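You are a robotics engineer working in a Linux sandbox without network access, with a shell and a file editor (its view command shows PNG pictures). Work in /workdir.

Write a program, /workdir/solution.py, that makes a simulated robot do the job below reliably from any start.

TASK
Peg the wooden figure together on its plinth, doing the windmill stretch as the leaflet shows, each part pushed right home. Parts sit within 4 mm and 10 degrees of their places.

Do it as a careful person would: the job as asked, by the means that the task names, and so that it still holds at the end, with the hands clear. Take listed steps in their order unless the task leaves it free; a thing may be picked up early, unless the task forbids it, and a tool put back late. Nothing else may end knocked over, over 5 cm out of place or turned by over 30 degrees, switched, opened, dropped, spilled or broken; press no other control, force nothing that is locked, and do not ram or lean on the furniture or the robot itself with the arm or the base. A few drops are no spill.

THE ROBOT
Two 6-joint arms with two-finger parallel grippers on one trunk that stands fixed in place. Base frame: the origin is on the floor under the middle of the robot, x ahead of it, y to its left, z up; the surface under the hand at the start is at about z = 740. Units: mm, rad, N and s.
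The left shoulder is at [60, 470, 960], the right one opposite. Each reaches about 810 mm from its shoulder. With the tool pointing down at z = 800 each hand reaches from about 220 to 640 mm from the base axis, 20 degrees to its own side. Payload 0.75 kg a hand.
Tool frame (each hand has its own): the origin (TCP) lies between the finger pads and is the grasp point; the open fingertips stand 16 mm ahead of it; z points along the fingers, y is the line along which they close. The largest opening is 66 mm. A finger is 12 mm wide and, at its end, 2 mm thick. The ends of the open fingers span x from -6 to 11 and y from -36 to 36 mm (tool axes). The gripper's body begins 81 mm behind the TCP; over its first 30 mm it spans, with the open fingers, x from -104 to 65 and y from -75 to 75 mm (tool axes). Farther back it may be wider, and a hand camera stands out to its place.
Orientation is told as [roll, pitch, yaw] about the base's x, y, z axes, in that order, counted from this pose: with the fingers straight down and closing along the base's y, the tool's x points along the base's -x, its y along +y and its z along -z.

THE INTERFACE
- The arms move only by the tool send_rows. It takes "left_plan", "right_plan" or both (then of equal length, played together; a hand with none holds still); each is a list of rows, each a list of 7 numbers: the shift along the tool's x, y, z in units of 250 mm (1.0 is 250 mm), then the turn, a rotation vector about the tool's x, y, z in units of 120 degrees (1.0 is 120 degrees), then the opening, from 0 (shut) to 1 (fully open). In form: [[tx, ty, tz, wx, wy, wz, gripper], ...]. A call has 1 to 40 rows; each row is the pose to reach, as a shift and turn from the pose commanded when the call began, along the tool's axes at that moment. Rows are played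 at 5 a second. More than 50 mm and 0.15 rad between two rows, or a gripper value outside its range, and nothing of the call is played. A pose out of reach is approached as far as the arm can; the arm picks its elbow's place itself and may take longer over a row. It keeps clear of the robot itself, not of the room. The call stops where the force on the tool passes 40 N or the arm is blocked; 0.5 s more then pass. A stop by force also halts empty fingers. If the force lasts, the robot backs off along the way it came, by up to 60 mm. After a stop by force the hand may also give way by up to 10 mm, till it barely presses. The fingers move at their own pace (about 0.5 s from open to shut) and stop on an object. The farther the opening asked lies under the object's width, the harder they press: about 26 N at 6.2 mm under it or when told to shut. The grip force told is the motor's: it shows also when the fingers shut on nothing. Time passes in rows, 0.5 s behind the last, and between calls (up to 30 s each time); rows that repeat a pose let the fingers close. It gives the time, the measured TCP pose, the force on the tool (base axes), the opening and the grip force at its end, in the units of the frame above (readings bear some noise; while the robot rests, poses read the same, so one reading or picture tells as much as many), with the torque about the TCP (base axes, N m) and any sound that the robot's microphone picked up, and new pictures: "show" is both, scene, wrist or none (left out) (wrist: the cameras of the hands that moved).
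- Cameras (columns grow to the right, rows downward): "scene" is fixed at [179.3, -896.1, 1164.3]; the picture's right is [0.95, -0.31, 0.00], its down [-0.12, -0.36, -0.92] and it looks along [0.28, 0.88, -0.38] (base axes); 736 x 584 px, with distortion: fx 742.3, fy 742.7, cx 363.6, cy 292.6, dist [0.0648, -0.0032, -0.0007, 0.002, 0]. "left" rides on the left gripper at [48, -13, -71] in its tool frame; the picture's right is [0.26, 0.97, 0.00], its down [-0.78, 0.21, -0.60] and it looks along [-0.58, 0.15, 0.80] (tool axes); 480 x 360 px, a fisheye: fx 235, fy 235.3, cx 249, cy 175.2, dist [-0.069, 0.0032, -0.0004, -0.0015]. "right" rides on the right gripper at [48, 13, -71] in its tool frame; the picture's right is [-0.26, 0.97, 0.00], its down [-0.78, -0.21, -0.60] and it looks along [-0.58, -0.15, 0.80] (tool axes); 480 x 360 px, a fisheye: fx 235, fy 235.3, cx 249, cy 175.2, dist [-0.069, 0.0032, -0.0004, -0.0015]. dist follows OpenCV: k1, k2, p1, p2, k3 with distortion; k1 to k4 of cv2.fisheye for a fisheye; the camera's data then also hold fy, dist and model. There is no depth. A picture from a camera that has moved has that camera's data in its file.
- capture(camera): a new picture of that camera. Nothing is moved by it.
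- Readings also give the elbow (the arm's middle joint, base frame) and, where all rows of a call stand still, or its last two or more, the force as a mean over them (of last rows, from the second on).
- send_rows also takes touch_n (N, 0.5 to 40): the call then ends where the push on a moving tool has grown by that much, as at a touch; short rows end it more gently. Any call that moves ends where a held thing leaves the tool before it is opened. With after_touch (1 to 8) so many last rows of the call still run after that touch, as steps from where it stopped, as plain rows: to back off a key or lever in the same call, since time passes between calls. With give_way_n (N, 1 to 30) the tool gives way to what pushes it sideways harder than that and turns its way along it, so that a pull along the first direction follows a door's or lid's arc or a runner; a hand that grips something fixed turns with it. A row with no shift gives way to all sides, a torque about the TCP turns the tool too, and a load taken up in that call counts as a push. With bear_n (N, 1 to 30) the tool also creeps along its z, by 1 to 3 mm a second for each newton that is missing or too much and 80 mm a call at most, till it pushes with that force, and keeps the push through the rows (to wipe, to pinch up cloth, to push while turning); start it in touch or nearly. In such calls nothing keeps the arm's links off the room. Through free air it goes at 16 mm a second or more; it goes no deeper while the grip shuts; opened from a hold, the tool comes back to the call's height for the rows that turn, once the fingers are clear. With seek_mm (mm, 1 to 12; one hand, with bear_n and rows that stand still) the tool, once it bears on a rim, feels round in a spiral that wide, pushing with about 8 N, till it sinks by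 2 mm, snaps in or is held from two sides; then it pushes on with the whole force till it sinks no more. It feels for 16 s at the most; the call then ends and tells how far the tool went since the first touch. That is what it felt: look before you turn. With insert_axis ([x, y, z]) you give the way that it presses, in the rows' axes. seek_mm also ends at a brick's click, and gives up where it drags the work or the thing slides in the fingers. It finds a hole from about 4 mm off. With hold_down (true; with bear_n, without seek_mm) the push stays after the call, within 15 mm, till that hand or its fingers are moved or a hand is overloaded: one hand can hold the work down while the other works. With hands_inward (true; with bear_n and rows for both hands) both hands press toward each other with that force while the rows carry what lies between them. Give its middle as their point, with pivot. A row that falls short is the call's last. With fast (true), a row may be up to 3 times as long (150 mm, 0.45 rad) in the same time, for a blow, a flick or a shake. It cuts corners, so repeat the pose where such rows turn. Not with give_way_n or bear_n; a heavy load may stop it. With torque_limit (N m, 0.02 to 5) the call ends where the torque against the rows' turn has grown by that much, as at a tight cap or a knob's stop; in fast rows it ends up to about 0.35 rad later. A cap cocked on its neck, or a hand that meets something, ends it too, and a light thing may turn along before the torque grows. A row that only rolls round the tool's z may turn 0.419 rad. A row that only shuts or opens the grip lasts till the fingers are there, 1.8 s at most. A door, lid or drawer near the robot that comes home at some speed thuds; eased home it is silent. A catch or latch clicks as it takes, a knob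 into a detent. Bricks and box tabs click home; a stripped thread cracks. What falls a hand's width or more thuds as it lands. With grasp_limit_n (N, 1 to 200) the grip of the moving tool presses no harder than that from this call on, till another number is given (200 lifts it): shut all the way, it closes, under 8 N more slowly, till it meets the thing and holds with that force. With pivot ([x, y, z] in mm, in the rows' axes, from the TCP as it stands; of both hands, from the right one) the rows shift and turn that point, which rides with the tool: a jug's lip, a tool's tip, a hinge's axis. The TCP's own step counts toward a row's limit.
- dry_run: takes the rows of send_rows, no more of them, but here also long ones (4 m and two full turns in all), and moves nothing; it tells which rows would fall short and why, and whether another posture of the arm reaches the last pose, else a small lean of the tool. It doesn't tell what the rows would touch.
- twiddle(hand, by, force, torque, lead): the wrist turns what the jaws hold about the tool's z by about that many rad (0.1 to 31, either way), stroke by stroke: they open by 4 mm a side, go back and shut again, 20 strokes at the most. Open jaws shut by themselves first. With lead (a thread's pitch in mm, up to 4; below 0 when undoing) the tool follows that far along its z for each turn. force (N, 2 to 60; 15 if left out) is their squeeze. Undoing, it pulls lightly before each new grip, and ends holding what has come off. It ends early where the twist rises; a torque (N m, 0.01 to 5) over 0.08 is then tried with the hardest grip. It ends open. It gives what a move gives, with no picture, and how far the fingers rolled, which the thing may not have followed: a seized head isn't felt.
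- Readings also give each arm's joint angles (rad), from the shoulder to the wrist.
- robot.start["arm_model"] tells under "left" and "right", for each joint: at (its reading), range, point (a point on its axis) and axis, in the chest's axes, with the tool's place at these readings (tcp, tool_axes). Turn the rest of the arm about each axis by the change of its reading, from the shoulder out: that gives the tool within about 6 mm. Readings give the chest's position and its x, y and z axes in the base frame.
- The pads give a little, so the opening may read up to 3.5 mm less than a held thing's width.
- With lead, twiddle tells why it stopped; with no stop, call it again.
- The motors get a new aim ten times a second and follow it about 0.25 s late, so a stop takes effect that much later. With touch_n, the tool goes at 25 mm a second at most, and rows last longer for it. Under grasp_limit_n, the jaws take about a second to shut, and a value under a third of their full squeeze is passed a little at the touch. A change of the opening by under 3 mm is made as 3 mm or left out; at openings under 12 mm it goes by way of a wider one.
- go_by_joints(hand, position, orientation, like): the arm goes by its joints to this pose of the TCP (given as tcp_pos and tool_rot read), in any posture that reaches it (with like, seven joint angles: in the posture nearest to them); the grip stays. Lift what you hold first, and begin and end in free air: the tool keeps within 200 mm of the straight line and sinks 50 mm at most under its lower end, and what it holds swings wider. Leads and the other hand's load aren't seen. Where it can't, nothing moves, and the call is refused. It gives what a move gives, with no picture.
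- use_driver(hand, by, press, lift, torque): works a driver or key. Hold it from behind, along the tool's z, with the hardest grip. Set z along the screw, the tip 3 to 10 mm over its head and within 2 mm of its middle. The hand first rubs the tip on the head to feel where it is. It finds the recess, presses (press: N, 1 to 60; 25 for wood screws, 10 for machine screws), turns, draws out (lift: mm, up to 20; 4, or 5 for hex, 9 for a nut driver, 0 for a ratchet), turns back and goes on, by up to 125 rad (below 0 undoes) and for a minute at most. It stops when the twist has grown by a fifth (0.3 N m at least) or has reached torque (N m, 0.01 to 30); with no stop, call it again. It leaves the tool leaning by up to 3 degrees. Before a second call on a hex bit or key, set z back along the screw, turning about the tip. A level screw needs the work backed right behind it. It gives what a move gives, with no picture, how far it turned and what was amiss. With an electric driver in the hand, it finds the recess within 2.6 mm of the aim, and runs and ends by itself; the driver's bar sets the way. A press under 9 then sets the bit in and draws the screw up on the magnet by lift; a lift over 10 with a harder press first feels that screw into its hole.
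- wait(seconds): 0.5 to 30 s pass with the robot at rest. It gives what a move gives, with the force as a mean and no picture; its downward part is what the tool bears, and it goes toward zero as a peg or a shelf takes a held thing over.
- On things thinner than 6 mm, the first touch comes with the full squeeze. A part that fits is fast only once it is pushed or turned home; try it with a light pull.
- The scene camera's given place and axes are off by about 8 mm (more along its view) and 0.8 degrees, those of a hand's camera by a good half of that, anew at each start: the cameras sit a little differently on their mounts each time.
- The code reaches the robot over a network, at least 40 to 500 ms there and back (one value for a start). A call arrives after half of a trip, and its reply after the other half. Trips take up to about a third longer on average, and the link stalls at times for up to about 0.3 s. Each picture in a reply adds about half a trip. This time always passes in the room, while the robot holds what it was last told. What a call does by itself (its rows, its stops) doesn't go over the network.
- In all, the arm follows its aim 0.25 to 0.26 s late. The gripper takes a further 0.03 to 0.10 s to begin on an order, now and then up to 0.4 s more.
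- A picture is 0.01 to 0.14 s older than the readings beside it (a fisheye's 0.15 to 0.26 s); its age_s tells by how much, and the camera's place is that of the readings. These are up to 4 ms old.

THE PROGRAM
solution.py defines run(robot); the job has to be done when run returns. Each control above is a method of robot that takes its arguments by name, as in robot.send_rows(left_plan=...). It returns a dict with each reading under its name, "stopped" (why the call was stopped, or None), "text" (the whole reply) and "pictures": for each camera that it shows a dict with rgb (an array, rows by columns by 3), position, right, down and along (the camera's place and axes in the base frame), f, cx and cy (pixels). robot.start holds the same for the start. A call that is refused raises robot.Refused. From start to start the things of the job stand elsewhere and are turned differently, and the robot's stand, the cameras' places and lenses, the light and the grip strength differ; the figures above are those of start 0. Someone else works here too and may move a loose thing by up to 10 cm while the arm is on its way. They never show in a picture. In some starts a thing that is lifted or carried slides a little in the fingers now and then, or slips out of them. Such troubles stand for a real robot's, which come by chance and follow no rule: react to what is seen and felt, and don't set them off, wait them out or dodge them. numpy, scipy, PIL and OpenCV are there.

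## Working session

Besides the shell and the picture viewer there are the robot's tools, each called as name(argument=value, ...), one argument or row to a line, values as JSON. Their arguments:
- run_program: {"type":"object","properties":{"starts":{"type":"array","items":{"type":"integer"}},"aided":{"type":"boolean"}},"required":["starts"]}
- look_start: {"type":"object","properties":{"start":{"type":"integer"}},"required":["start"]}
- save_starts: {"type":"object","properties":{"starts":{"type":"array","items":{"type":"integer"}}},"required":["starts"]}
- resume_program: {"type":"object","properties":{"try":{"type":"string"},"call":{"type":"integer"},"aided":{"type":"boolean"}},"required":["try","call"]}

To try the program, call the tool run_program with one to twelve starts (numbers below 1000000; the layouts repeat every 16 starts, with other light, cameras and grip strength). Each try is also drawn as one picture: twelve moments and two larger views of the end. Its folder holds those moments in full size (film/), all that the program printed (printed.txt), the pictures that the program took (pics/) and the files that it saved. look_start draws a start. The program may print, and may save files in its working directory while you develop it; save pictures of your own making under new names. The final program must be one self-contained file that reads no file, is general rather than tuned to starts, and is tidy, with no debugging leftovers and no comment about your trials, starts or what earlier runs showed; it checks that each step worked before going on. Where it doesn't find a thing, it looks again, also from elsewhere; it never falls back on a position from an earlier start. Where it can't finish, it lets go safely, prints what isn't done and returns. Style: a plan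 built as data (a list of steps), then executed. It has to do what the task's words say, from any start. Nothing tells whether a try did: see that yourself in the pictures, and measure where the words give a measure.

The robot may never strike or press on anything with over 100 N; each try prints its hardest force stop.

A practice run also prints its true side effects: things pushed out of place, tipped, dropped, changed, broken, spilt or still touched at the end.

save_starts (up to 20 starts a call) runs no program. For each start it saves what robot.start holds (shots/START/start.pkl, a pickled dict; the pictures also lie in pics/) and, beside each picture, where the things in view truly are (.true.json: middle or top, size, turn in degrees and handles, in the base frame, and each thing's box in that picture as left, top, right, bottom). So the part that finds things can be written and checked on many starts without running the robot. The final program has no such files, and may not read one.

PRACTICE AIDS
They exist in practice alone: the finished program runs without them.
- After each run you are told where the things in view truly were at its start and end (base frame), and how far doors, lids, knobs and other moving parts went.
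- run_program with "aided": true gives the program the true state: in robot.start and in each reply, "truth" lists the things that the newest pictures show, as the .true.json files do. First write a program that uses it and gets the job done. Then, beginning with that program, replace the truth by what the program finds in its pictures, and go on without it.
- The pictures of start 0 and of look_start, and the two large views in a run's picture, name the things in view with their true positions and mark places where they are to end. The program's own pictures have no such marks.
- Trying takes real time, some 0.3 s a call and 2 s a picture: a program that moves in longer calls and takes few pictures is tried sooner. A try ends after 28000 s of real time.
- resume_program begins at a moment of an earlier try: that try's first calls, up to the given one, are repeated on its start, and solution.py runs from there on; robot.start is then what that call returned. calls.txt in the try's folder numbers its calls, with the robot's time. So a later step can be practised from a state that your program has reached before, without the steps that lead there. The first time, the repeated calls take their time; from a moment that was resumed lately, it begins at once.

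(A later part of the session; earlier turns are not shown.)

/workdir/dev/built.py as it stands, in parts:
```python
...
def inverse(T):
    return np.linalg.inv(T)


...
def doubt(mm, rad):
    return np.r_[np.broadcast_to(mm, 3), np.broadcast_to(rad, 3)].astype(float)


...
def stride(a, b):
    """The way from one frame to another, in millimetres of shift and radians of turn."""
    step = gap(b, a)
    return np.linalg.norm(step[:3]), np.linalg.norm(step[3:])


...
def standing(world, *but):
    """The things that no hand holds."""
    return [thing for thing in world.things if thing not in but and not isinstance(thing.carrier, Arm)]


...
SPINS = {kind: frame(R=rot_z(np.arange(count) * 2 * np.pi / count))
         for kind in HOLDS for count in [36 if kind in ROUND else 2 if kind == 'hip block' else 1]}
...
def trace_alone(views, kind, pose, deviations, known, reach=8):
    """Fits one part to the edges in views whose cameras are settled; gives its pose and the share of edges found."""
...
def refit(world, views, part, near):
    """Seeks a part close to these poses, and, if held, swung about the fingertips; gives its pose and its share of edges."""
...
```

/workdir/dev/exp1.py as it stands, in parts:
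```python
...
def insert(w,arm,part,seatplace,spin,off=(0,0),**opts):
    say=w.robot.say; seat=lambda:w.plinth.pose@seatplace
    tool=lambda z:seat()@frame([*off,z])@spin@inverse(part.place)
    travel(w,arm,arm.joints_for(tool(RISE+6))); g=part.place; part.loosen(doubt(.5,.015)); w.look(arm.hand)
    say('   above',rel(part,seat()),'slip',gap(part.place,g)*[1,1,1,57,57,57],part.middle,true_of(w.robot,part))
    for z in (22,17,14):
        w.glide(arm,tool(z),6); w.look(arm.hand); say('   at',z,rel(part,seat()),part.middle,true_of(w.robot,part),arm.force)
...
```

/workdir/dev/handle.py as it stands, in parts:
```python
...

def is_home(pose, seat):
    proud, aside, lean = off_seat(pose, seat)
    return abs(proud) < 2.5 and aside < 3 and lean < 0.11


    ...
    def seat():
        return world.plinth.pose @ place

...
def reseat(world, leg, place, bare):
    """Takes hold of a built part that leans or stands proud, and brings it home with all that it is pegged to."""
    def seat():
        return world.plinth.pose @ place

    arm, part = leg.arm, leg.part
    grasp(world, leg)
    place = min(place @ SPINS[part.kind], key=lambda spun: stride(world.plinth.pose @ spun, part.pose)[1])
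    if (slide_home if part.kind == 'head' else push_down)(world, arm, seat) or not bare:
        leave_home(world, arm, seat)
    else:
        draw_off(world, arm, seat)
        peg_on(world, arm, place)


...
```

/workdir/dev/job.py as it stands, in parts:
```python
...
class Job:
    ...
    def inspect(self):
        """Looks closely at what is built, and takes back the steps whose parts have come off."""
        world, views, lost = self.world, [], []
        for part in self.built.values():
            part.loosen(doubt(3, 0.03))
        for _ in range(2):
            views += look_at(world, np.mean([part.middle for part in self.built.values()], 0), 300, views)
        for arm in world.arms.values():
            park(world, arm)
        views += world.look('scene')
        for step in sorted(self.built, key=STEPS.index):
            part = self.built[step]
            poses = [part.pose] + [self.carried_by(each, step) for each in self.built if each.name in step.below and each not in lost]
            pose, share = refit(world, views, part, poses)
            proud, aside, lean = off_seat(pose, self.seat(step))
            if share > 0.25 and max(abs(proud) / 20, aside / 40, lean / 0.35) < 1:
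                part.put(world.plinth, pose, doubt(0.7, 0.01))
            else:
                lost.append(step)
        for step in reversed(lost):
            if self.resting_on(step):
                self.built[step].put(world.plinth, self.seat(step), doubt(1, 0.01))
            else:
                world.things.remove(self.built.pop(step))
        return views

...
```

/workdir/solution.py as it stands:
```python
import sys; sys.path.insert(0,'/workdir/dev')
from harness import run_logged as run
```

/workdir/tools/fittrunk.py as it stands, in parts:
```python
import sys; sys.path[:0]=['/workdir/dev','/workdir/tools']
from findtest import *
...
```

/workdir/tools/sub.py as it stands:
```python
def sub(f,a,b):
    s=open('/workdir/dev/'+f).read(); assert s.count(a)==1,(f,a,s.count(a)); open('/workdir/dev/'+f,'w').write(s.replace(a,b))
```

```bash
cd /workdir; cat dev/cam.py; cat tools/brief.py tools/tiny.py tools/sub.py tools/build.py; ls runs | tail -5; df -h /workdir | tail -1
```

```text
from geom import *

# ---------------------------------------------------------------- pictures

# Log brightness, red against blue and greenness of each material, counted from the kit board's green.
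TINT_AXES = np.array([[1 / 3, 1 / 3, 1 / 3], [1, 0, -1], [-0.5, 1, -0.5]], np.float32)
TINTS = {
    GREEN: ((-0.05, 0.00, 0.000), (0.30, 0.06, 0.030)),
    WHITE: ((0.45, 0.08, -0.110), (0.25, 0.06, 0.028)),
    WOOD: ((0.05, 0.60, -0.030), (0.35, 0.17, 0.035)),
    BLACK: ((-0.90, 0.03, -0.110), (0.38, 0.07, 0.028)),
    BLUE: ((-0.05, -0.72, -0.080), (0.35, 0.19, 0.035)),
    NAVY: ((-0.60, -0.44, -0.200), (0.38, 0.15, 0.035)),
    BROWN: ((-0.50, 0.52, -0.110), (0.35, 0.15, 0.040)),
    HAIR: ((-0.68, 0.30, -0.150), (0.33, 0.09, 0.030)),
}
# What each material may pass for in shadow or in bright light.
AKIN = np.eye(len(TINTS), dtype=np.float32)
for pair, share in {(WOOD, BROWN): 0.9, (WOOD, HAIR): 0.4, (BROWN, WOOD): 0.8, (BROWN, HAIR): 0.8, (HAIR, BROWN): 0.7,
                    (HAIR, BLACK): 0.4, (BLACK, HAIR): 0.5, (NAVY, BLUE): 0.8, (NAVY, BLACK): 0.2, (BLUE, NAVY): 0.8}.items():
    AKIN[pair] = share


def sample(image, pixels):
    pixels = pixels.astype(np.float32)
    return cv2.remap(image, pixels[..., 0], pixels[..., 1], cv2.INTER_LINEAR, borderMode=cv2.BORDER_REPLICATE)


def told_pose(picture):
    u, _, vt = np.linalg.svd(np.column_stack([picture[k] for k in ('right', 'down', 'along')]))
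    return frame(picture['position'], u @ vt)


class View:
    """A picture with its lens and the camera's frame (x right, y down, z along)."""

    STEP = [0.2, 0.4, 0.4, 0, -0.4, -0.4, -0.2]

    def __init__(self, picture, camera, green=None):
        self.camera, self.pose = camera, camera.pose
        self.rgb = np.asarray(picture['rgb'])
        self.fisheye = picture.get('model') == 'fisheye'
        self.focal = np.array([picture['f'], picture.get('fy', picture['f'])], float)
        self.middle = np.array([picture['cx'], picture['cy']], float)
        self.dist = np.r_[picture.get('dist', []), np.zeros(5)]
        height, width = self.rgb.shape[:2]
        self.clear = np.zeros((height, width), np.uint8)
        self.clear[3:-3, 3:-3] = 1
        if self.fisheye:
            y, x = np.ogrid[:height, :width]
            self.clear[np.hypot(x - self.middle[0], y - self.middle[1]) > 0.96 * self.focal[0]] = 0
        self.smooth = cv2.GaussianBlur(self.rgb.astype(np.float32), (0, 0), 0.7)
        self._classify(green)

    def _classify(self, green):
        tint = np.log(self.smooth + 10) @ TINT_AXES.T
        self.green = green
        if green is None:
            pool, self.green = tint[::2, ::2][self.clear[::2, ::2] > 0], np.array([4.5, 0.08, 0.125])
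            for width in (0.3, 0.15, 0.1):
                near = (np.abs(pool - self.green) < (0.8, width, 0.05)).all(1)
                if near.sum() > 400:
                    self.green = np.median(pool[near], 0)
        tint -= self.green.astype(np.float32)
        odds = np.empty((len(TINTS), *tint.shape[:2]), np.float32)
        for colour, (mean, deviation) in TINTS.items():
            far = np.square((tint - np.float32(mean)) / np.float32(deviation)).sum(-1)
            odds[colour] = (1 + far / 6) ** -4.5 * (3e-4 / np.prod(deviation)) ** 0.5
        self.chance = odds / (odds.sum(0) + 3e-4)
        self.akin = np.tensordot(AKIN, self.chance, 1)

    def lens(self, p):
        x, y, z = p[..., 0], p[..., 1], p[..., 2]
        k = self.dist
        if self.fisheye:
            r = np.maximum(np.hypot(x, y), 1e-9)
            t = np.minimum(np.arctan2(r, z), 1.6)
            s = t * t
            scale = t * (1 + s * (k[0] + s * (k[1] + s * (k[2] + s * k[3])))) / r
            u, v = x * scale, y * scale
        else:
            z = np.maximum(z, 1e-3)
            x, y = np.clip(x / z, -1.5, 1.5), np.clip(y / z, -1.5, 1.5)
            s = x * x + y * y
            scale = 1 + s * (k[0] + s * (k[1] + s * k[4]))
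            u = x * scale + 2 * k[2] * x * y + k[3] * (s + 2 * x * x)
            v = y * scale + k[2] * (s + 2 * y * y) + 2 * k[3] * x * y
        return np.stack([u, v], -1) * self.focal + self.middle

    def project(self, points):
        return self.lens((points - self.pose[:3, 3]) @ self.pose[:3, :3])

    def rays(self, pixels):
        K = np.array([[self.focal[0], 0, self.middle[0]], [0, self.focal[1], self.middle[1]], [0, 0, 1]])
        pixels = np.asarray(pixels, float).reshape(-1, 1, 2)
        if self.fisheye:
            flat = cv2.fisheye.undistortPoints(pixels, K, self.dist[:4])
        else:
            flat = cv2.undistortPoints(pixels, K, self.dist[:5])
        return unit(np.c_[flat[:, 0], np.ones(len(flat))]) @ self.pose[:3, :3].T

    def cells(self, pixels):
        """Row and column of the pixels; those outside the picture fall on its masked border."""
        height, width = self.clear.shape
        return (np.clip(np.rint(pixels[..., 1]), 0, height - 1).astype(int),
                np.clip(np.rint(pixels[..., 0]), 0, width - 1).astype(int))

    def shows(self, pixels):
        return self.clear[self.cells(pixels)] > 0

    def covers(self, thing):
        """Whether the thing may lie within the picture's cone."""
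        way = thing.middle - self.pose[:3, 3]
        far = np.linalg.norm(way)
        if far < thing.shape.radius:
            return True
        return np.arccos(way @ self.pose[:3, 2] / far) - np.arcsin(thing.shape.radius / far) < 1.0

    def mask(self, points, margin):
        """Takes the hull of these points' images out of the picture."""
        hull = cv2.convexHull(np.rint(self.project(points)).astype(np.int32))
        cv2.fillConvexPoly(self.clear, hull, 0)
        cv2.polylines(self.clear, [hull], True, 0, 2 * margin + 1)

    def mask_balls(self, balls):
        for centre, radius in zip((balls[:, :3] - self.pose[:3, 3]) @ self.pose[:3, :3], balls[:, 3]):
            far = np.linalg.norm(centre)
            if centre[2] > 0.3 * far > 0.3 * radius:
                size = 1.15 * self.focal[0] * np.arcsin(radius / far) + 2
                cv2.circle(self.clear, tuple(np.rint(self.lens(centre)).astype(int).tolist()), int(size), 0, -1)

    def slope(self, points, normals):
        """How far the points' images move along their normals for each millimetre that they move."""
        moved = self.project(points[:, None] + np.r_[np.zeros((1, 3)), np.eye(3) * 0.01])
        return np.einsum('nij,nj->ni', moved[:, 1:] - moved[:, :1], normals) * 100

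    def find_edges(self, pixels, normals, behind, beyond, reach):
        """Looks along each normal for the change from one colour to the other; gives offsets and their worth."""
        steps = np.arange(-reach - 4, reach + 5)
        line = pixels[:, None] + normals[:, None] * steps[:, None]
        rows, columns = self.cells(line)
        clear = self.clear[rows, columns].astype(np.float32)
        change = 0
        for chance in (self.chance, self.akin):
            own = chance[behind[:, None], rows, columns]
            own = np.where((beyond >= 0)[:, None], (own - chance[beyond[:, None], rows, columns]) * 0.65, own)
            change = np.maximum(change, ndimage.correlate1d(own, self.STEP, axis=1))
        ground = self.chance[GREEN, rows, columns] * ((beyond < 0) & (behind != GREEN))[:, None]
        change = np.maximum(change, ndimage.correlate1d(-ground, self.STEP, axis=1))
        change *= ndimage.minimum_filter1d(clear, 7, axis=1)
        best = 4 + np.argmax((change * np.exp(-0.7 * (steps / (reach + 1)) ** 2))[:, 4:-4], 1)
        worth = change[np.arange(len(best)), best]
        offset = steps[best].astype(float)
        fine = np.arange(-3, 3.1, 0.5)
        for _ in range(3):
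            strip = sample(self.smooth, pixels[:, None] + normals[:, None] * (offset[:, None] + fine)[..., None])
            step = strip[:, 10] - strip[:, 2]
            rise = np.maximum(np.einsum('nkc,nc->nk', strip[:, 2:] - strip[:, :-2], step), 0) ** 2
            rise *= np.exp(-0.5 * (fine[1:-1] / 1.8) ** 2)
            offset += np.clip(1.3 * (rise @ fine[1:-1]) / (rise.sum(1) + 1e-6), -1, 1)
        worth = np.clip((worth - 0.15) * 2, 0, 1) * np.clip((np.linalg.norm(step, axis=1) - 5) / 20, 0, 1)
        return offset, worth * (np.abs(offset - steps[best]) < 2.2)


def unhidden(view, points, blockers):
    """Which of the points the view has in plain sight."""
    eye = view.pose[:3, 3]
    seen = np.flatnonzero(view.shows(view.project(points)))
    for blocker in blockers:
        ray, middle = points[seen] - eye, blocker.middle - eye
        along = np.clip(ray @ middle / np.square(ray).sum(1), 0, 1)
        near = np.flatnonzero(np.square(ray * along[:, None] - middle).sum(1) < blocker.shape.radius ** 2)
        if len(near):
            seen = np.delete(seen, near[blocker.hides(points[seen[near]], eye)])
    return seen


class Trace:
    """Where a picture shows the edges of a thing, searched as far from their place as the covariance allows."""

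    FLAWS = np.diag(np.square([0.15, 0.15, 0.15, 0.002, 0.002, 0.002]))

    def __init__(self, view, thing, blockers, covariance, reach):
        self.view, self.thing = view, thing
        eye, pose = view.pose[:3, 3], thing.pose
        index, across, behind, beyond = thing.shape.outline(carry(inverse(pose), eye))
        points, across = carry(pose, thing.shape.points[index]), across @ pose[:3, :3].T
        pixels = view.project(points)
        keep = unhidden(view, points, blockers)
        past = points[keep] + unit(points[keep] + 1.5 * across[keep] - eye) * 2 * thing.shape.radius + 1.5 * across[keep]
        keep = keep[(behind[keep] != thing.shape.lofts[0].colours[0]) | (beyond[keep] >= 0) | ~thing.hides(past, eye)]
        keep = keep[np.unique(np.floor(pixels[keep] / 3) @ (1, 4096) + 0.1 * behind[keep], return_index=True)[1]]
        points, across, pixels = points[keep], across[keep], pixels[keep]
        along = view.project(points + 0.1 * np.cross(across, unit(eye - points))) - pixels
        normals = unit(along[:, ::-1] * (1, -1))
        self.normals = normals * np.sign(((view.project(points + 0.1 * across) - pixels) * normals).sum(1))[:, None]
        slope = view.slope(points, self.normals)
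        self.leeway = np.hypot(1.2, 0.4 * np.linalg.norm(slope, axis=1))
        self.slopes = np.c_[slope, np.cross(points - pose[:3, 3], slope)]
        self.points, self.found, self.worth, self.reach = thing.shape.points[index[keep]], pixels, np.zeros(0), 0
        if len(keep):
            scatter = np.sqrt(np.abs(((self.slopes @ covariance) * self.slopes).sum(1)))
            self.reach = int(np.clip(2.5 * np.percentile(scatter, 80), 3, reach))
            offset, self.worth = view.find_edges(pixels, self.normals, behind[keep], beyond[keep], self.reach)
            self.found = pixels + self.normals * offset[:, None]

    def misses(self):
        return ((self.view.project(carry(self.thing.pose, self.points)) - self.found) * self.normals).sum(1)

    def matches(self):
        """How many of the edge points were found where they should be."""
        return int(((np.abs(self.misses()) < self.leeway) & (self.worth > 0.2)).sum())

    def evidence(self, sharpness):
        """Weight matrix and gradient of the misses against a nudge of the thing, allowing for blur and model flaws."""
        miss = self.misses()
        weight = self.worth / (1 + (miss / np.maximum(0.7 * self.leeway, sharpness * self.reach)) ** 2) ** 2 / (1 + self.reach ** 2 / 4)
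        weighted = self.slopes * weight[:, None]
        swell, softness = weighted.sum(0), weight.sum() + 0.4 ** -2
        information = weighted.T @ self.slopes - np.outer(swell, swell) / softness
        gradient = weighted.T @ miss - swell * (weight @ miss) / softness
        damping = np.linalg.inv(np.eye(6) + information @ self.FLAWS)
        return damping @ information, damping @ gradient
"""brief.py RUN [from to]: the notes without the routine looks."""
import sys,re,glob
d=sorted(glob.glob(f'/workdir/runs/{sys.argv[1]}*'))[0]
L=open(d+'/notes.txt').read().split('\n')
lo,hi=(int(sys.argv[2]),int(sys.argv[3])) if len(sys.argv)>3 else (0,1e9)
n=0
for i,l in enumerate(L):
    m=re.match(r'\[(\d+)\]',l)
    if m: n=int(m[1])
    if not lo<=n<=hi: continue
    nxt=L[i+1] if i+1<len(L) else ''
    if 'all' not in sys.argv and ' look ' in l and ' look ' in nxt: continue
    if ' - bring' in l or ' - let go' in l: continue
    l=re.sub(r'mid\[[^]]*\] ?','',l) if 'mid' not in sys.argv else l
    if ' press ' in l: l=re.sub(r' grip\[[^]]*\]','',l)
    print(re.sub(r'\[ ','[',re.sub(r' +',' ',l))[:230])
"""tiny.py RUNPREFIX: one line per leg, troubles."""
import sys,re,glob
for d in sorted(glob.glob(f'/workdir/runs/{sys.argv[1]}*')):
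    L=open(d+'/notes.txt').read().split('\n'); out=[]
    for i,l in enumerate(L):
        m=re.match(r'\[(\d+)\] == take (.*?) (left|right) tilt (\S+) (flip)? ?at \((.*?)\).*-> (.*)',l)
        if m: out.append('%s:%s-%s%s%s%s%s'%(m[1],m[2][:4],m[3][0].upper(),m[4],'f' if m[5] else '','p' if m[6].endswith('.2') else '','' if m[7]=='seat' else '>'))
        elif 'TROUBLE' in l: out.append('\n   '+l+'\n  ')
        elif 'STOP' in l: out.append('\n   '+l[:130]+'\n  ')
        elif 'REFIT' in l: out.append('refit'+l.split()[0])
        elif re.match(r'\w*(Error|Refused)',l): out.append('\n   '+l[:200])
    print(d.split('/')[-1],*out)
def sub(f,a,b):
    s=open('/workdir/dev/'+f).read(); assert s.count(a)==1,(f,a,s.count(a)); open('/workdir/dev/'+f,'w').write(s.replace(a,b))
"""Concatenates the modules into one file."""
import re,sys,os
ORDER=['geom','cam','kit','belief','arm','world','room','holds','find','handle','job']
def build():
    out=[]
    for m in ORDER:
        p=f'/workdir/dev/{m}.py'
        if os.path.exists(p): out.append(re.sub(r'^from (%s) import \*\n+'%'|'.join(ORDER),'',open(p).read(),flags=re.M).strip('\n'))
    return '\n\n\n'.join(out)+'\n'
if __name__=='__main__':
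    s=build(); open('/workdir/dev/built.py','w').write(s)
    if 'final' in sys.argv: open('/workdir/solution.py','w').write(s)
    print(len(s.splitlines()),'lines')
023_start18
024_start18
025_start18
026_start18
027_start18
/dev/vda        252G  3.4G   78G   5% /
```

```bash
cd /workdir; cat > /tmp/e.py <<'E'
import sys; sys.path.insert(0,'/workdir/tools')
from sub import sub
sub('job.py',"""            pose, share = refit(world, views, part, poses)
            proud""","""            pose, share = refit(world, views, part, poses)
            home = nearest_spin(part, self.seat(step))
            _, share_at_home = trace_alone(views, part.kind, home, doubt(0.5, 0.005), standing(world, part))
            if share_at_home > 0.8 * share:
                pose = home
            proud""")
sub('handle.py',"""def is_home(pose, seat):""","""def nearest_spin(part, seat):
    \"\"\"The seat, turned about its peg as the part is, as far as the part may be turned.\"\"\"
    return min(seat @ SPINS[part.kind], key=lambda spun: stride(spun, part.pose)[1])


def is_home(pose, seat):""")
sub('handle.py',"""    place = min(place @ SPINS[part.kind], key=lambda spun: stride(world.plinth.pose @ spun, part.pose)[1])
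""","""    place = inverse(world.plinth.pose) @ nearest_spin(part, seat())
""")
E
python3 /tmp/e.py; python3 tools/build.py; rm -f dev/resume.txt; ls dev
```

```text
2073 lines
__pycache__
arm.py
belief.py
built.py
cam.py
exp1.py
find.py
geom.py
handle.py
harness.py
holds.py
job.py
kit.py
lib.py
room.py
tap.py
world.py
```

run_program(
  starts=[32,33,34,35,36,38,39,40],
  aided=true,
)

```text
start 32: the program ran to its end; ended at 962 s after 590 calls; force stops 0; side effects: none; picture: runs/028_start32/film.png
truly, at the start (base frame, mm): toy shoe middle [552.0, -172.0, 766.0], turned -78.0 degrees; toy shoe middle [268.0, -378.0, 766.0], turned 139.0 degrees; figure shin middle [376.0, 76.0, 787.0], turned -172.0 degrees; figure shin middle [361.0, -364.0, 787.0], turned -10.0 degrees; figure thigh middle [309.0, 50.0, 789.0], turned -121.0 degrees; figure thigh middle [510.0, -402.0, 789.0], turned -13.0 degrees; hip block middle [516.0, -291.0, 771.0], turned 163.0 degrees; pegged arm middle [550.0, 140.0, 821.0], turned -90.0 degrees; figure trunk middle [498.0, 50.0, 807.0], turned -90.0 degrees; wristband arm middle [560.0, -380.0, 813.0], turned -90.0 degrees; figure head middle [555.0, -48.0, 780.0], turned 58.0 degrees; weighted plinth middle [410.0, -125.0, 763.0], turned -90.0 degrees; figure kit board middle [435.0, -125.0, 778.0], turned -90.0 degrees; kneading disc middle [320.0, -525.0, 751.0], turned -90.0 degrees; kneading disc middle [438.0, -525.0, 751.0], turned -90.0 degrees; idler gear middle [545.0, -510.0, 750.0], turned -90.0 degrees
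truly, at the end (base frame, mm): toy shoe middle [452.0, -158.0, 784.0], turned -91.0 degrees; toy shoe middle [451.0, -92.0, 784.0], turned -89.0 degrees; figure shin middle [466.0, -158.0, 829.0], turned 50.0 degrees; figure shin middle [465.0, -92.0, 829.0], turned 175.0 degrees; figure thigh middle [465.0, -91.0, 897.0], turned -34.0 degrees; figure thigh middle [466.0, -158.0, 897.0], turned -108.0 degrees; hip block middle [466.0, -125.0, 950.0], turned -89.0 degrees; pegged arm middle [365.0, -126.0, 839.0], turned -1.0 degrees; figure trunk middle [315.0, -7.0, 783.0], turned 34.0 degrees; wristband arm middle [560.0, -380.0, 813.0], turned -90.0 degrees; figure head middle [588.0, -223.0, 780.0], turned 85.0 degrees; kneading disc middle [320.0, -525.0, 751.0], turned -90.0 degrees; massage knob middle [291.0, -620.0, 753.0], turned 90.0 degrees; kneading disc middle [438.0, -525.0, 751.0], turned -90.0 degrees; massage knob middle [291.0, -680.0, 753.0], turned 90.0 degrees; idler gear middle [545.0, -510.0, 750.0], turned -90.0 degrees
trouble: the right arm was stopped on its way
trouble: the thigh is not where it should be
trouble: the thigh is not where it should be
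trouble: the thigh is not where it should be
trouble: the figure leans and cannot be reached
trouble: the figure leans and cannot be reached
trouble: the figure leans and cannot be reached
trouble: the figure leans and cannot be reached
trouble: the right arm was stopped on its way
trouble: there is no way to carry the trunk
trouble: there is no way to carry the trunk
trouble: there is no way to carry the trunk
trouble: there is no way to carry the trunk
trouble: there is no way to carry the trunk
trouble: there is no way to carry the trunk
trouble: there is no way to carry the trunk
trouble: there is no way to carry the trunk
trouble: there is no way to carry the trunk
trouble: there is no way to carry the trunk
trouble: there is no way to carry the trunk
trouble: there is no way to carry the trunk
not done: trunk, wristband arm, head

start 33: the program ran to its end; ended at 1385 s after 854 calls; force stops 0; side effects: none; picture: runs/028_start33/film.png
truly, at the start (base frame, mm): toy shoe middle [440.0, 51.0, 766.0], turned -77.0 degrees; toy shoe middle [373.0, -437.0, 764.0], turned 177.0 degrees; figure shin middle [458.0, 124.0, 787.0], turned 134.0 degrees; figure shin middle [588.0, -378.0, 787.0], turned 146.0 degrees; figure thigh middle [369.0, 9.0, 789.0], turned -180.0 degrees; figure thigh middle [692.0, -135.0, 789.0], turned 75.0 degrees; hip block middle [617.0, -291.0, 771.0], turned -36.0 degrees; pegged arm middle [650.0, 140.0, 821.0], turned -90.0 degrees; figure trunk middle [598.0, 50.0, 807.0], turned -90.0 degrees; wristband arm middle [660.0, -380.0, 813.0], turned -90.0 degrees; figure head middle [380.0, -282.0, 780.0], turned -76.0 degrees; weighted plinth middle [510.0, -125.0, 763.0], turned -90.0 degrees; figure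 kit board middle [535.0, -125.0, 778.0], turned -90.0 degrees; kneading disc middle [420.0, -525.0, 751.0], turned -90.0 degrees; kneading disc middle [538.0, -525.0, 751.0], turned -90.0 degrees; idler gear middle [645.0, -510.0, 750.0], turned -90.0 degrees
truly, at the end (base frame, mm): toy shoe middle [549.0, -155.0, 784.0], turned -90.0 degrees; toy shoe middle [548.0, -89.0, 784.0], turned -89.0 degrees; figure shin middle [563.0, -156.0, 829.0], turned 144.0 degrees; figure shin middle [562.0, -89.0, 829.0], turned -155.0 degrees; figure thigh middle [562.0, -89.0, 897.0], turned -118.0 degrees; figure thigh middle [562.0, -155.0, 897.0], turned 101.0 degrees; hip block middle [562.0, -122.0, 949.0], turned 91.0 degrees; pegged arm middle [462.0, -124.0, 839.0], turned -167.0 degrees; figure trunk middle [501.0, -123.0, 959.0], turned -89.0 degrees; wristband arm middle [660.0, -377.0, 813.0], turned -90.0 degrees; figure head middle [379.0, -281.0, 780.0], turned -75.0 degrees; kneading disc middle [420.0, -525.0, 751.0], turned -90.0 degrees; massage knob middle [391.0, -620.0, 753.0], turned 90.0 degrees; massage knob middle [391.0, -680.0, 753.0], turned 90.0 degrees; kneading disc middle [538.0, -525.0, 751.0], turned -90.0 degrees; massage knob middle [391.0, -740.0, 753.0], turned 90.0 degrees
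trouble: the hip block lies badly in the hand
trouble: the hip block does not go on
trouble: the left arm was stopped on its way
trouble: the left arm was stopped on its way
trouble: the left arm was stopped on its way
trouble: the left arm was stopped on its way
trouble: the figure leans and cannot be reached
trouble: the thigh lies otherwise than it seemed
trouble: the thigh is not where it should be
trouble: the thigh lies otherwise than it seemed
trouble: the thigh lies otherwise than it seemed
trouble: the thigh gave way to the hand
trouble: the thigh is not where it should be
trouble: the thigh is not where it should be
trouble: the thigh lies otherwise than it seemed
trouble: the figure leans and cannot be reached
trouble: the thigh is not where it should be
trouble: the thigh is not where it should be
trouble: the thigh lies otherwise than it seemed
trouble: the figure leans and cannot be reached
trouble: the figure leans and cannot be reached
not done: left shoe, right shoe, wristband arm, head

start 34: the program ran to its end; ended at 848 s after 555 calls; force stops 0; side effects: none; picture: runs/028_start34/film.png
truly, at the start (base frame, mm): toy shoe middle [361.0, -4.0, 766.0], turned 36.0 degrees; toy shoe middle [276.0, -243.0, 766.0], turned -169.0 degrees; figure shin middle [503.0, 110.0, 787.0], turned 5.0 degrees; figure shin middle [337.0, -311.0, 787.0], turned 165.0 degrees; figure thigh middle [392.0, 118.0, 789.0], turned 145.0 degrees; figure thigh middle [424.0, -465.0, 789.0], turned -139.0 degrees; hip block middle [549.0, -339.0, 771.0], turned -111.0 degrees; pegged arm middle [550.0, 90.0, 821.0], turned -90.0 degrees; figure trunk middle [498.0, 0.0, 807.0], turned -90.0 degrees; wristband arm middle [560.0, -430.0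, 813.0], turned -90.0 degrees; figure head middle [549.0, -166.0, 780.0], turned 129.0 degrees; weighted plinth middle [410.0, -175.0, 763.0], turned -90.0 degrees; figure kit board middle [435.0, -175.0, 778.0], turned -90.0 degrees
truly, at the end (base frame, mm): toy shoe middle [451.0, -208.0, 784.0], turned -90.0 degrees; toy shoe middle [451.0, -142.0, 784.0], turned -90.0 degrees; figure shin middle [465.0, -208.0, 829.0], turned 176.0 degrees; figure shin middle [466.0, -141.0, 829.0], turned -161.0 degrees; figure thigh middle [465.0, -208.0, 897.0], turned -140.0 degrees; figure thigh middle [466.0, -142.0, 897.0], turned -82.0 degrees; hip block middle [465.0, -175.0, 949.0], turned 90.0 degrees; pegged arm middle [365.0, -175.0, 839.0], turned -72.0 degrees; figure trunk middle [404.0, -175.0, 959.0], turned -90.0 degrees; wristband arm middle [366.0, -174.0, 1071.0], turned -32.0 degrees; figure head middle [308.0, -175.0, 962.0], turned 152.0 degrees; kneading disc middle [320.0, -575.0, 751.0], turned -90.0 degrees; kneading disc middle [438.0, -575.0, 751.0], turned -90.0 degrees; massage knob middle [291.0, -670.0, 753.0], turned 90.0 degrees; massage knob middle [291.0, -730.0, 753.0], turned 90.0 degrees; idler gear middle [545.0, -560.0, 750.0], turned -90.0 degrees
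the figure is built

start 35: the program did not end by itself; ended at 595 s after 176 calls; force stops 0; side effects: none; picture: runs/028_start35/film.png
truly, at the start (base frame, mm): toy shoe middle [428.0, 56.0, 766.0], turned -14.0 degrees; toy shoe middle [351.0, -138.0, 762.0], turned -1.0 degrees; figure shin middle [391.0, 148.0, 787.0], turned -72.0 degrees; figure shin middle [604.0, -304.0, 787.0], turned -64.0 degrees; figure thigh middle [481.0, 140.0, 789.0], turned -171.0 degrees; figure thigh middle [686.0, -273.0, 789.0], turned 35.0 degrees; hip block middle [668.0, -153.0, 771.0], turned 90.0 degrees; pegged arm middle [650.0, 140.0, 821.0], turned -90.0 degrees; figure trunk middle [598.0, 50.0, 807.0], turned -90.0 degrees; wristband arm middle [660.0, -380.0, 813.0], turned -90.0 degrees; figure head middle [458.0, -281.0, 780.0], turned -66.0 degrees; massage knob middle [391.0, -740.0, 753.0], turned 90.0 degrees; massage knob middle [391.0, -680.0, 753.0], turned 90.0 degrees; massage knob middle [391.0, -800.0, 753.0], turned 90.0 degrees; massage knob middle [391.0, -620.0, 753.0], turned 90.0 degrees; machine housing middle [511.0, -710.0, 765.0], turned -90.0 degrees
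truly, at the end (base frame, mm): toy shoe middle [428.0, 56.0, 766.0], turned -14.0 degrees; toy shoe middle [351.0, -138.0, 762.0], turned -1.0 degrees; figure shin middle [391.0, 148.0, 787.0], turned -72.0 degrees; figure shin middle [604.0, -304.0, 787.0], turned -64.0 degrees; figure thigh middle [481.0, 140.0, 789.0], turned -171.0 degrees; figure thigh middle [686.0, -273.0, 789.0], turned 35.0 degrees; hip block middle [668.0, -153.0, 771.0], turned 90.0 degrees; pegged arm middle [650.0, 140.0, 821.0], turned -90.0 degrees; figure trunk middle [598.0, 50.0, 807.0], turned -90.0 degrees; wristband arm middle [660.0, -380.0, 813.0], turned -90.0 degrees; figure head middle [458.0, -281.0, 780.0], turned -66.0 degrees; kneading disc middle [420.0, -525.0, 751.0], turned -90.0 degrees; massage knob middle [391.0, -620.0, 753.0], turned 90.0 degrees; massage knob middle [391.0, -680.0, 753.0], turned 90.0 degrees; kneading disc middle [538.0, -525.0, 751.0], turned -90.0 degrees; massage knob middle [391.0, -740.0, 753.0], turned 90.0 degrees

start 36: the program ran to its end; ended at 1309 s after 838 calls; force stops 0; side effects: none; picture: runs/028_start36/film.png
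truly, at the start (base frame, mm): toy shoe middle [320.0, -99.0, 766.0], turned 147.0 degrees; toy shoe middle [525.0, -332.0, 766.0], turned -137.0 degrees; figure shin middle [412.0, 51.0, 787.0], turned -161.0 degrees; figure shin middle [405.0, -315.0, 787.0], turned -155.0 degrees; figure thigh middle [536.0, 146.0, 789.0], turned -96.0 degrees; figure thigh middle [550.0, -417.0, 789.0], turned -88.0 degrees; hip block middle [623.0, -172.0, 771.0], turned -87.0 degrees; pegged arm middle [600.0, 140.0, 821.0], turned -90.0 degrees; figure trunk middle [548.0, 50.0, 807.0], turned -90.0 degrees; wristband arm middle [610.0, -380.0, 813.0], turned -90.0 degrees; figure head middle [540.0, -251.0, 780.0], turned 169.0 degrees; weighted plinth middle [460.0, -125.0, 763.0], turned -90.0 degrees; figure kit board middle [485.0, -125.0, 778.0], turned -90.0 degrees; kneading disc middle [370.0, -525.0, 751.0], turned -90.0 degrees
truly, at the end (base frame, mm): toy shoe middle [501.0, -91.0, 784.0], turned -91.0 degrees; toy shoe middle [502.0, -158.0, 784.0], turned -90.0 degrees; figure shin middle [516.0, -158.0, 829.0], turned 161.0 degrees; figure shin middle [516.0, -91.0, 829.0], turned -65.0 degrees; figure thigh middle [516.0, -157.0, 897.0], turned -18.0 degrees; figure thigh middle [515.0, -91.0, 897.0], turned -27.0 degrees; hip block middle [516.0, -124.0, 949.0], turned -89.0 degrees; pegged arm middle [416.0, -125.0, 839.0], turned -98.0 degrees; figure trunk middle [455.0, -125.0, 959.0], turned -90.0 degrees; wristband arm middle [416.0, -125.0, 1071.0], turned -27.0 degrees; figure head middle [358.0, -125.0, 962.0], turned -90.0 degrees; kneading disc middle [370.0, -525.0, 751.0], turned -90.0 degrees; massage knob middle [341.0, -620.0, 753.0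], turned 90.0 degrees; massage knob middle [341.0, -680.0, 753.0], turned 90.0 degrees; kneading disc middle [488.0, -525.0, 751.0], turned -90.0 degrees
trouble: the right arm was stopped on its way
trouble: the thigh is not where it should be
trouble: the right arm was stopped on its way
trouble: the figure leans and cannot be reached
trouble: the figure leans and cannot be reached
trouble: the figure leans and cannot be reached
trouble: the figure leans and cannot be reached
trouble: the figure leans and cannot be reached
trouble: the figure leans and cannot be reached
trouble: the figure leans and cannot be reached
trouble: the figure leans and cannot be reached
trouble: the figure leans and cannot be reached
trouble: the figure leans and cannot be reached
trouble: the figure leans and cannot be reached
trouble: the figure leans and cannot be reached
trouble: the figure leans and cannot be reached
trouble: the figure leans and cannot be reached
trouble: the figure leans and cannot be reached
trouble: the figure leans and cannot be reached
trouble: the figure leans and cannot be reached
trouble: the figure leans and cannot be reached
not done: left shoe, right shoe

start 38: the program ran to its end; ended at 1044 s after 646 calls; force stops 0; side effects: none; picture: runs/028_start38/film.png
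truly, at the start (base frame, mm): toy shoe middle [369.0, 241.0, 763.0], turned 167.0 degrees; toy shoe middle [442.0, -266.0, 766.0], turned 167.0 degrees; figure shin middle [459.0, 142.0, 787.0], turned 25.0 degrees; figure shin middle [372.0, -69.0, 787.0], turned -132.0 degrees; figure thigh middle [583.0, 221.0, 789.0], turned 97.0 degrees; figure thigh middle [368.0, -296.0, 789.0], turned 124.0 degrees; hip block middle [679.0, -210.0, 771.0], turned -94.0 degrees; pegged arm middle [650.0, 190.0, 821.0], turned -90.0 degrees; figure trunk middle [598.0, 100.0, 807.0], turned -90.0 degrees; wristband arm middle [660.0, -330.0, 813.0], turned -90.0 degrees; figure head middle [370.0, -215.0, 780.0], turned -137.0 degrees; weighted plinth middle [510.0, -75.0, 763.0], turned -90.0 degrees; figure kit board middle [535.0, -75.0, 778.0], turned -90.0 degrees; kneading disc middle [420.0, -475.0, 751.0], turned -90.0 degrees
truly, at the end (base frame, mm): toy shoe middle [549.0, -106.0, 784.0], turned -89.0 degrees; toy shoe middle [548.0, -39.0, 784.0], turned -89.0 degrees; figure shin middle [563.0, -105.0, 829.0], turned 33.0 degrees; figure shin middle [562.0, -39.0, 829.0], turned 114.0 degrees; figure thigh middle [563.0, -105.0, 897.0], turned 68.0 degrees; figure thigh middle [563.0, -39.0, 897.0], turned 45.0 degrees; hip block middle [563.0, -72.0, 949.0], turned 90.0 degrees; pegged arm middle [462.0, -74.0, 839.0], turned -120.0 degrees; figure trunk middle [444.0, 165.0, 789.0], turned -130.0 degrees; wristband arm middle [660.0, -327.0, 813.0], turned -89.0 degrees; figure head middle [368.0, -215.0, 780.0], turned -136.0 degrees; massage knob middle [391.0, -570.0, 753.0], turned 90.0 degrees; kneading disc middle [420.0, -475.0, 751.0], turned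 -90.0 degrees; massage knob middle [391.0, -630.0, 753.0], turned 90.0 degrees; massage knob middle [391.0, -690.0, 753.0], turned 90.0 degrees; kneading disc middle [538.0, -475.0, 751.0], turned -90.0 degrees
trouble: the shoe is not where it should be
trouble: the hip block is not where it should be
trouble: the left arm was stopped on its way
trouble: the left arm was stopped on its way
trouble: the figure leans and cannot be reached
trouble: the figure leans and cannot be reached
trouble: the figure leans and cannot be reached
trouble: the figure leans and cannot be reached
trouble: the figure leans and cannot be reached
trouble: the figure leans and cannot be reached
trouble: the figure leans and cannot be reached
trouble: the figure leans and cannot be reached
trouble: the figure leans and cannot be reached
trouble: the figure leans and cannot be reached
trouble: the figure leans and cannot be reached
trouble: the figure leans and cannot be reached
trouble: the figure leans and cannot be reached
trouble: the figure leans and cannot be reached
trouble: the figure leans and cannot be reached
trouble: the figure leans and cannot be reached
trouble: the figure leans and cannot be reached
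not done: right shoe, trunk, wristband arm, head

start 39: the program ran to its end; ended at 1622 s after 955 calls; force stops 0; side effects: none; picture: runs/028_start39/film.png
truly, at the start (base frame, mm): toy shoe middle [378.0, 214.0, 766.0], turned 37.0 degrees; toy shoe middle [561.0, -332.0, 766.0], turned -174.0 degrees; figure shin middle [379.0, 143.0, 787.0], turned 56.0 degrees; figure shin middle [408.0, -206.0, 787.0], turned -30.0 degrees; figure thigh middle [357.0, 80.0, 789.0], turned -5.0 degrees; figure thigh middle [702.0, -349.0, 776.0], turned -104.0 degrees; hip block middle [613.0, -127.0, 771.0], turned -99.0 degrees; pegged arm middle [600.0, 190.0, 821.0], turned -90.0 degrees; figure trunk middle [548.0, 100.0, 807.0], turned -90.0 degrees; wristband arm middle [610.0, -330.0, 813.0], turned -90.0 degrees; figure head middle [355.0, -344.0, 780.0], turned 30.0 degrees; massage knob middle [341.0, -750.0, 753.0], turned 90.0 degrees; massage knob middle [341.0, -690.0, 753.0], turned 90.0 degrees; massage knob middle [341.0, -630.0, 753.0], turned 90.0 degrees; machine housing middle [461.0, -660.0, 765.0], turned -90.0 degrees; massage knob middle [341.0, -570.0, 753.0], turned 90.0 degrees
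truly, at the end (base frame, mm): toy shoe middle [501.0, -109.0, 784.0], turned -89.0 degrees; toy shoe middle [499.0, -43.0, 784.0], turned -90.0 degrees; figure shin middle [515.0, -109.0, 829.0], turned 45.0 degrees; figure shin middle [513.0, -43.0, 829.0], turned 54.0 degrees; figure thigh middle [513.0, -43.0, 897.0], turned -67.0 degrees; figure thigh middle [515.0, -109.0, 897.0], turned -38.0 degrees; hip block middle [514.0, -76.0, 949.0], turned -88.0 degrees; pegged arm middle [414.0, -79.0, 839.0], turned -46.0 degrees; figure trunk middle [453.0, -78.0, 960.0], turned -88.0 degrees; wristband arm middle [414.0, -79.0, 1071.0], turned 84.0 degrees; figure head middle [356.0, -81.0, 961.0], turned 90.0 degrees; kneading disc middle [370.0, -475.0, 751.0], turned -90.0 degrees; massage knob middle [341.0, -570.0, 753.0], turned 90.0 degrees; massage knob middle [341.0, -630.0, 753.0], turned 90.0 degrees; kneading disc middle [488.0, -475.0, 751.0], turned -90.0 degrees; massage knob middle [341.0, -690.0, 753.0], turned 90.0 degrees
trouble: the hip block does not go on
trouble: the right arm was stopped on its way
trouble: the right arm was stopped on its way
trouble: the right arm was stopped on its way
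trouble: the right arm was stopped on its way
trouble: the figure leans and cannot be reached
trouble: the figure leans and cannot be reached
trouble: the figure leans and cannot be reached
trouble: the figure leans and cannot be reached
trouble: the figure leans and cannot be reached
trouble: the figure leans and cannot be reached
trouble: the figure leans and cannot be reached
trouble: the figure leans and cannot be reached
trouble: the figure leans and cannot be reached
trouble: the figure leans and cannot be reached
trouble: the figure leans and cannot be reached
trouble: the figure leans and cannot be reached
trouble: the figure leans and cannot be reached
trouble: the figure leans and cannot be reached
trouble: the figure leans and cannot be reached
trouble: the figure leans and cannot be reached
not done: hip block

start 40: the program ran to its end; ended at 956 s after 583 calls; force stops 0; side effects: none; picture: runs/028_start40/film.png
truly, at the start (base frame, mm): toy shoe middle [442.0, -335.0, 766.0], turned 42.0 degrees; toy shoe middle [328.0, -414.0, 766.0], turned 110.0 degrees; figure shin middle [353.0, 108.0, 787.0], turned -47.0 degrees; figure shin middle [361.0, -343.0, 787.0], turned -69.0 degrees; figure thigh middle [462.0, 113.0, 789.0], turned -156.0 degrees; figure thigh middle [425.0, -412.0, 789.0], turned 147.0 degrees; hip block middle [615.0, -322.0, 771.0], turned -84.0 degrees; pegged arm middle [600.0, 90.0, 821.0], turned -90.0 degrees; figure trunk middle [548.0, 0.0, 807.0], turned -90.0 degrees; wristband arm middle [610.0, -430.0, 813.0], turned -90.0 degrees; figure head middle [524.0, -298.0, 780.0], turned -74.0 degrees; weighted plinth middle [460.0, -175.0, 763.0], turned -90.0 degrees; figure kit board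 middle [485.0, -175.0, 778.0], turned -90.0 degrees; kneading disc middle [370.0, -575.0, 751.0], turned -90.0 degrees; kneading disc middle [488.0, -575.0, 751.0], turned -90.0 degrees
truly, at the end (base frame, mm): toy shoe middle [499.0, -144.0, 784.0], turned -89.0 degrees; toy shoe middle [499.0, -209.0, 784.0], turned -91.0 degrees; figure shin middle [513.0, -209.0, 829.0], turned 24.0 degrees; figure shin middle [513.0, -143.0, 829.0], turned 120.0 degrees; figure thigh middle [513.0, -209.0, 897.0], turned -92.0 degrees; figure thigh middle [513.0, -143.0, 897.0], turned 6.0 degrees; hip block middle [513.0, -176.0, 949.0], turned 91.0 degrees; pegged arm middle [413.0, -177.0, 839.0], turned -167.0 degrees; figure trunk middle [451.0, -176.0, 959.0], turned -89.0 degrees; wristband arm middle [413.0, -177.0, 1071.0], turned 14.0 degrees; figure head middle [355.0, -178.0, 961.0], turned -52.0 degrees; kneading disc middle [370.0, -575.0, 751.0], turned -90.0 degrees; massage knob middle [341.0, -670.0, 753.0], turned 90.0 degrees; kneading disc middle [488.0, -575.0, 751.0], turned -90.0 degrees; massage knob middle [341.0, -730.0, 753.0], turned 90.0 degrees; massage knob middle [341.0, -790.0, 753.0], turned 90.0 degrees
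trouble: the right arm was stopped on its way
trouble: the right arm was stopped on its way
trouble: the right arm was stopped on its way
trouble: the right arm was stopped on its way
trouble: the right arm was stopped on its way
trouble: the right arm was stopped on its way
trouble: the right arm was stopped on its way
trouble: the right arm was stopped on its way
trouble: the right arm was stopped on its way
trouble: the figure leans and cannot be reached
the figure is built
```

```bash
cd /workdir; python3 tools/tiny.py 028 | grep -v "leans and\|no way to" | sed 's/refit\[[0-9]*\]//g' | grep -v '^ *$' | cut -c1-260
```

```text
028_start32 19:head-R30> 51:shoe-R15f 99:shoe-R30f 
   [111]    STOP stopped in row 7 (right hand): the held thing left the tool; the commanded pose is now the measured one
   [111] TROUBLE the right arm was stopped on its way
   116:shoe-R15f 152:shin-R45 188:shin-R30 220:thig-L45 260:thig-R45  
   [288] TROUBLE the thigh is not where it should be
   [293] TROUBLE the thigh is not where it should be
   [299] TROUBLE the thigh is not where it should be
       349:shin-R60p> 376:shin-R45 405:thig-R30 437:hip -R20 468:pegg-L45 520:trun-L25> 550:trun-R35 
   [569]    STOP stopped in row 15 (right hand): the held thing left the tool; the commanded pose is now the measured one
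   [569] TROUBLE the right arm was stopped on its way
028_start33 19:shoe-R30 58:shoe-R30p> 91:shoe-R45 132:shin-R45 162:shin-R45 203:thig-R45 234:thig-R45 267:hip -R30 
   [285] TROUBLE the hip block lies badly in the hand
   302:hip -R50 
   [364] TROUBLE the hip block does not go on
     382:hip -R40         464:pegg-L60 504:trun-L55> 
   [521]    STOP stopped in row 5 (left hand): the arm was blocked; the commanded pose is now the measured one
   [521] TROUBLE the left arm was stopped on its way
   [523]    STOP stopped in row 6 (left hand): the arm was blocked; the commanded pose is now the measured one
   [523] TROUBLE the left arm was stopped on its way
   [525]    STOP stopped in row 5 (left hand): the arm was blocked; the commanded pose is now the measured one
   [525] TROUBLE the left arm was stopped on its way
   [527]    STOP stopped in row 6 (left hand): the arm was blocked; the commanded pose is now the measured one
   [527] TROUBLE the left arm was stopped on its way
   548:trun-L45> 579:trun-R55           619:shin-L60          652:trun-R25          
            721:thig-L75  
   [723] TROUBLE the thigh lies otherwise than it seemed
            731:thig-L90  
   [733] TROUBLE the thigh is not where it should be
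            741:thig-L75f  
   [743] TROUBLE the thigh lies otherwise than it seemed
            751:thig-L60  
   [753] TROUBLE the thigh lies otherwise than it seemed
            761:thig-L90f   
   [765] TROUBLE the thigh gave way to the hand
            773:thig-L105  
   [775] TROUBLE the thigh is not where it should be
            783:thig-L75  
   [785] TROUBLE the thigh is not where it should be
            793:thig-L105f  
   [795] TROUBLE the thigh lies otherwise than it seemed
            810:thig-L90  
   [812] TROUBLE the thigh is not where it should be
            820:thig-L75f  
   [822] TROUBLE the thigh is not where it should be
            830:thig-L90f  
   [832] TROUBLE the thigh lies otherwise than it seemed
028_start34 47:shoe-R0 82:shoe-R0 115:shin-R45 144:shin-L30> 184:shin-R45 225:thig-R45 281:thig-R45 315:hip -R10 347:pegg-L45 391:trun-R35 447:wris-R60 486:head-R45           
028_start35
028_start36 19:shoe-R15f 61:shoe-R15f 
   [80]    STOP stopped in row 7 (right hand): the held thing left the tool; the commanded pose is now the measured one
   [80] TROUBLE the right arm was stopped on its way
   90:shoe-R60p> 127:shoe-R0 206:shin-R45 237:shin-R30 275:thig-R45 313:thig-L15> 347:thig-R30  
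   [350] TROUBLE the thigh is not where it should be
   357:thig-R45 404:hip -R45p>  433:hip -R30 471:pegg-L45 508:trun-L35> 549:trun-R45 
   [569]    STOP stopped in row 8 (right hand): the held thing left the tool; the commanded pose is now the measured one
   [569] TROUBLE the right arm was stopped on its way
   581:trun-R35 616:wris-R60 649:head-R30            
028_start38 19:shoe-R45 53:shoe-L30f> 89:shoe-R45  
   [132] TROUBLE the shoe is not where it should be
    152:shoe-R30f 192:shin-R45 222:shin-R60 253:thig-R45 282:thig-L15> 319:thig-R30 359:hip -R30p> 387:hip -R50    
   [393] TROUBLE the hip block is not where it should be
   395:hip -R40f 443:pegg-L60 478:trun-L45> 
   [495]    STOP stopped in row 5 (left hand): the arm was blocked; the commanded pose is now the measured one
   [495] TROUBLE the left arm was stopped on its way
   [497]    STOP stopped in row 5 (left hand): the arm was blocked; the commanded pose is now the measured one
   [497] TROUBLE the left arm was stopped on its way
028_start39 24:shoe-R30p> 51:shoe-R45 89:shoe-L10p> 117:shoe-R45 156:shin-R45 191:shin-L15> 219:shin-R30 255:thig-L45 288:wris-R45> 318:thig-R90 357:hip -R45p> 386:hip -R40 
   [441] TROUBLE the hip block does not go on
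      459:hip -R30 511:pegg-L45 576:trun-L25> 612:trun-R55 
   [628]    STOP stopped in row 5 (right hand): the arm was blocked; the commanded pose is now the measured one
   [628] TROUBLE the right arm was stopped on its way
   [630]    STOP stopped in row 6 (right hand): the arm was blocked; the commanded pose is now the measured one
   [630] TROUBLE the right arm was stopped on its way
   [632]    STOP stopped in row 5 (right hand): the arm was blocked; the commanded pose is now the measured one
   [632] TROUBLE the right arm was stopped on its way
            658:pegg-R60         686:trun-R35  726:wris-L60           765:head-R30 
   [780]    STOP stopped in row 29 (right hand): the held thing left the tool; the commanded pose is now the measured one
   [780] TROUBLE the right arm was stopped on its way
   786:head-R90            
028_start40 19:shoe-R0 51:shoe-R0f 86:shin-R45 129:shin-R45 175:thig-R45 208:thig-R45 249:hip -R10 291:pegg-L60 327:trun-R45 
   [353]    STOP stopped in row 4 (right hand): the arm was blocked; the commanded pose is now the measured one
   [353] TROUBLE the right arm was stopped on its way
   [355]    STOP stopped in row 5 (right hand): the arm was blocked; the commanded pose is now the measured one
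   [355] TROUBLE the right arm was stopped on its way
   [357]    STOP stopped in row 6 (right hand): the arm was blocked; the commanded pose is now the measured one
   [357] TROUBLE the right arm was stopped on its way
   [359]    STOP stopped in row 7 (right hand): the arm was blocked; the commanded pose is now the measured one
   [359] TROUBLE the right arm was stopped on its way
   [361]    STOP stopped in row 6 (right hand): the arm was blocked; the commanded pose is now the measured one
   [361] TROUBLE the right arm was stopped on its way
   [363]    STOP stopped in row 5 (right hand): the arm was blocked; the commanded pose is now the measured one
   [363] TROUBLE the right arm was stopped on its way
   [365]    STOP stopped in row 5 (right hand): the arm was blocked; the commanded pose is now the measured one
   [365] TROUBLE the right arm was stopped on its way
   [367]    STOP stopped in row 5 (right hand): the arm was blocked; the commanded pose is now the measured one
   [367] TROUBLE the right arm was stopped on its way
   [369]    STOP stopped in row 5 (right hand): the arm was blocked; the commanded pose is now the measured one
   [369] TROUBLE the right arm was stopped on its way
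    390:trun-R35 438:wris-R60 476:head-R30            
              549:shin-R75            
```

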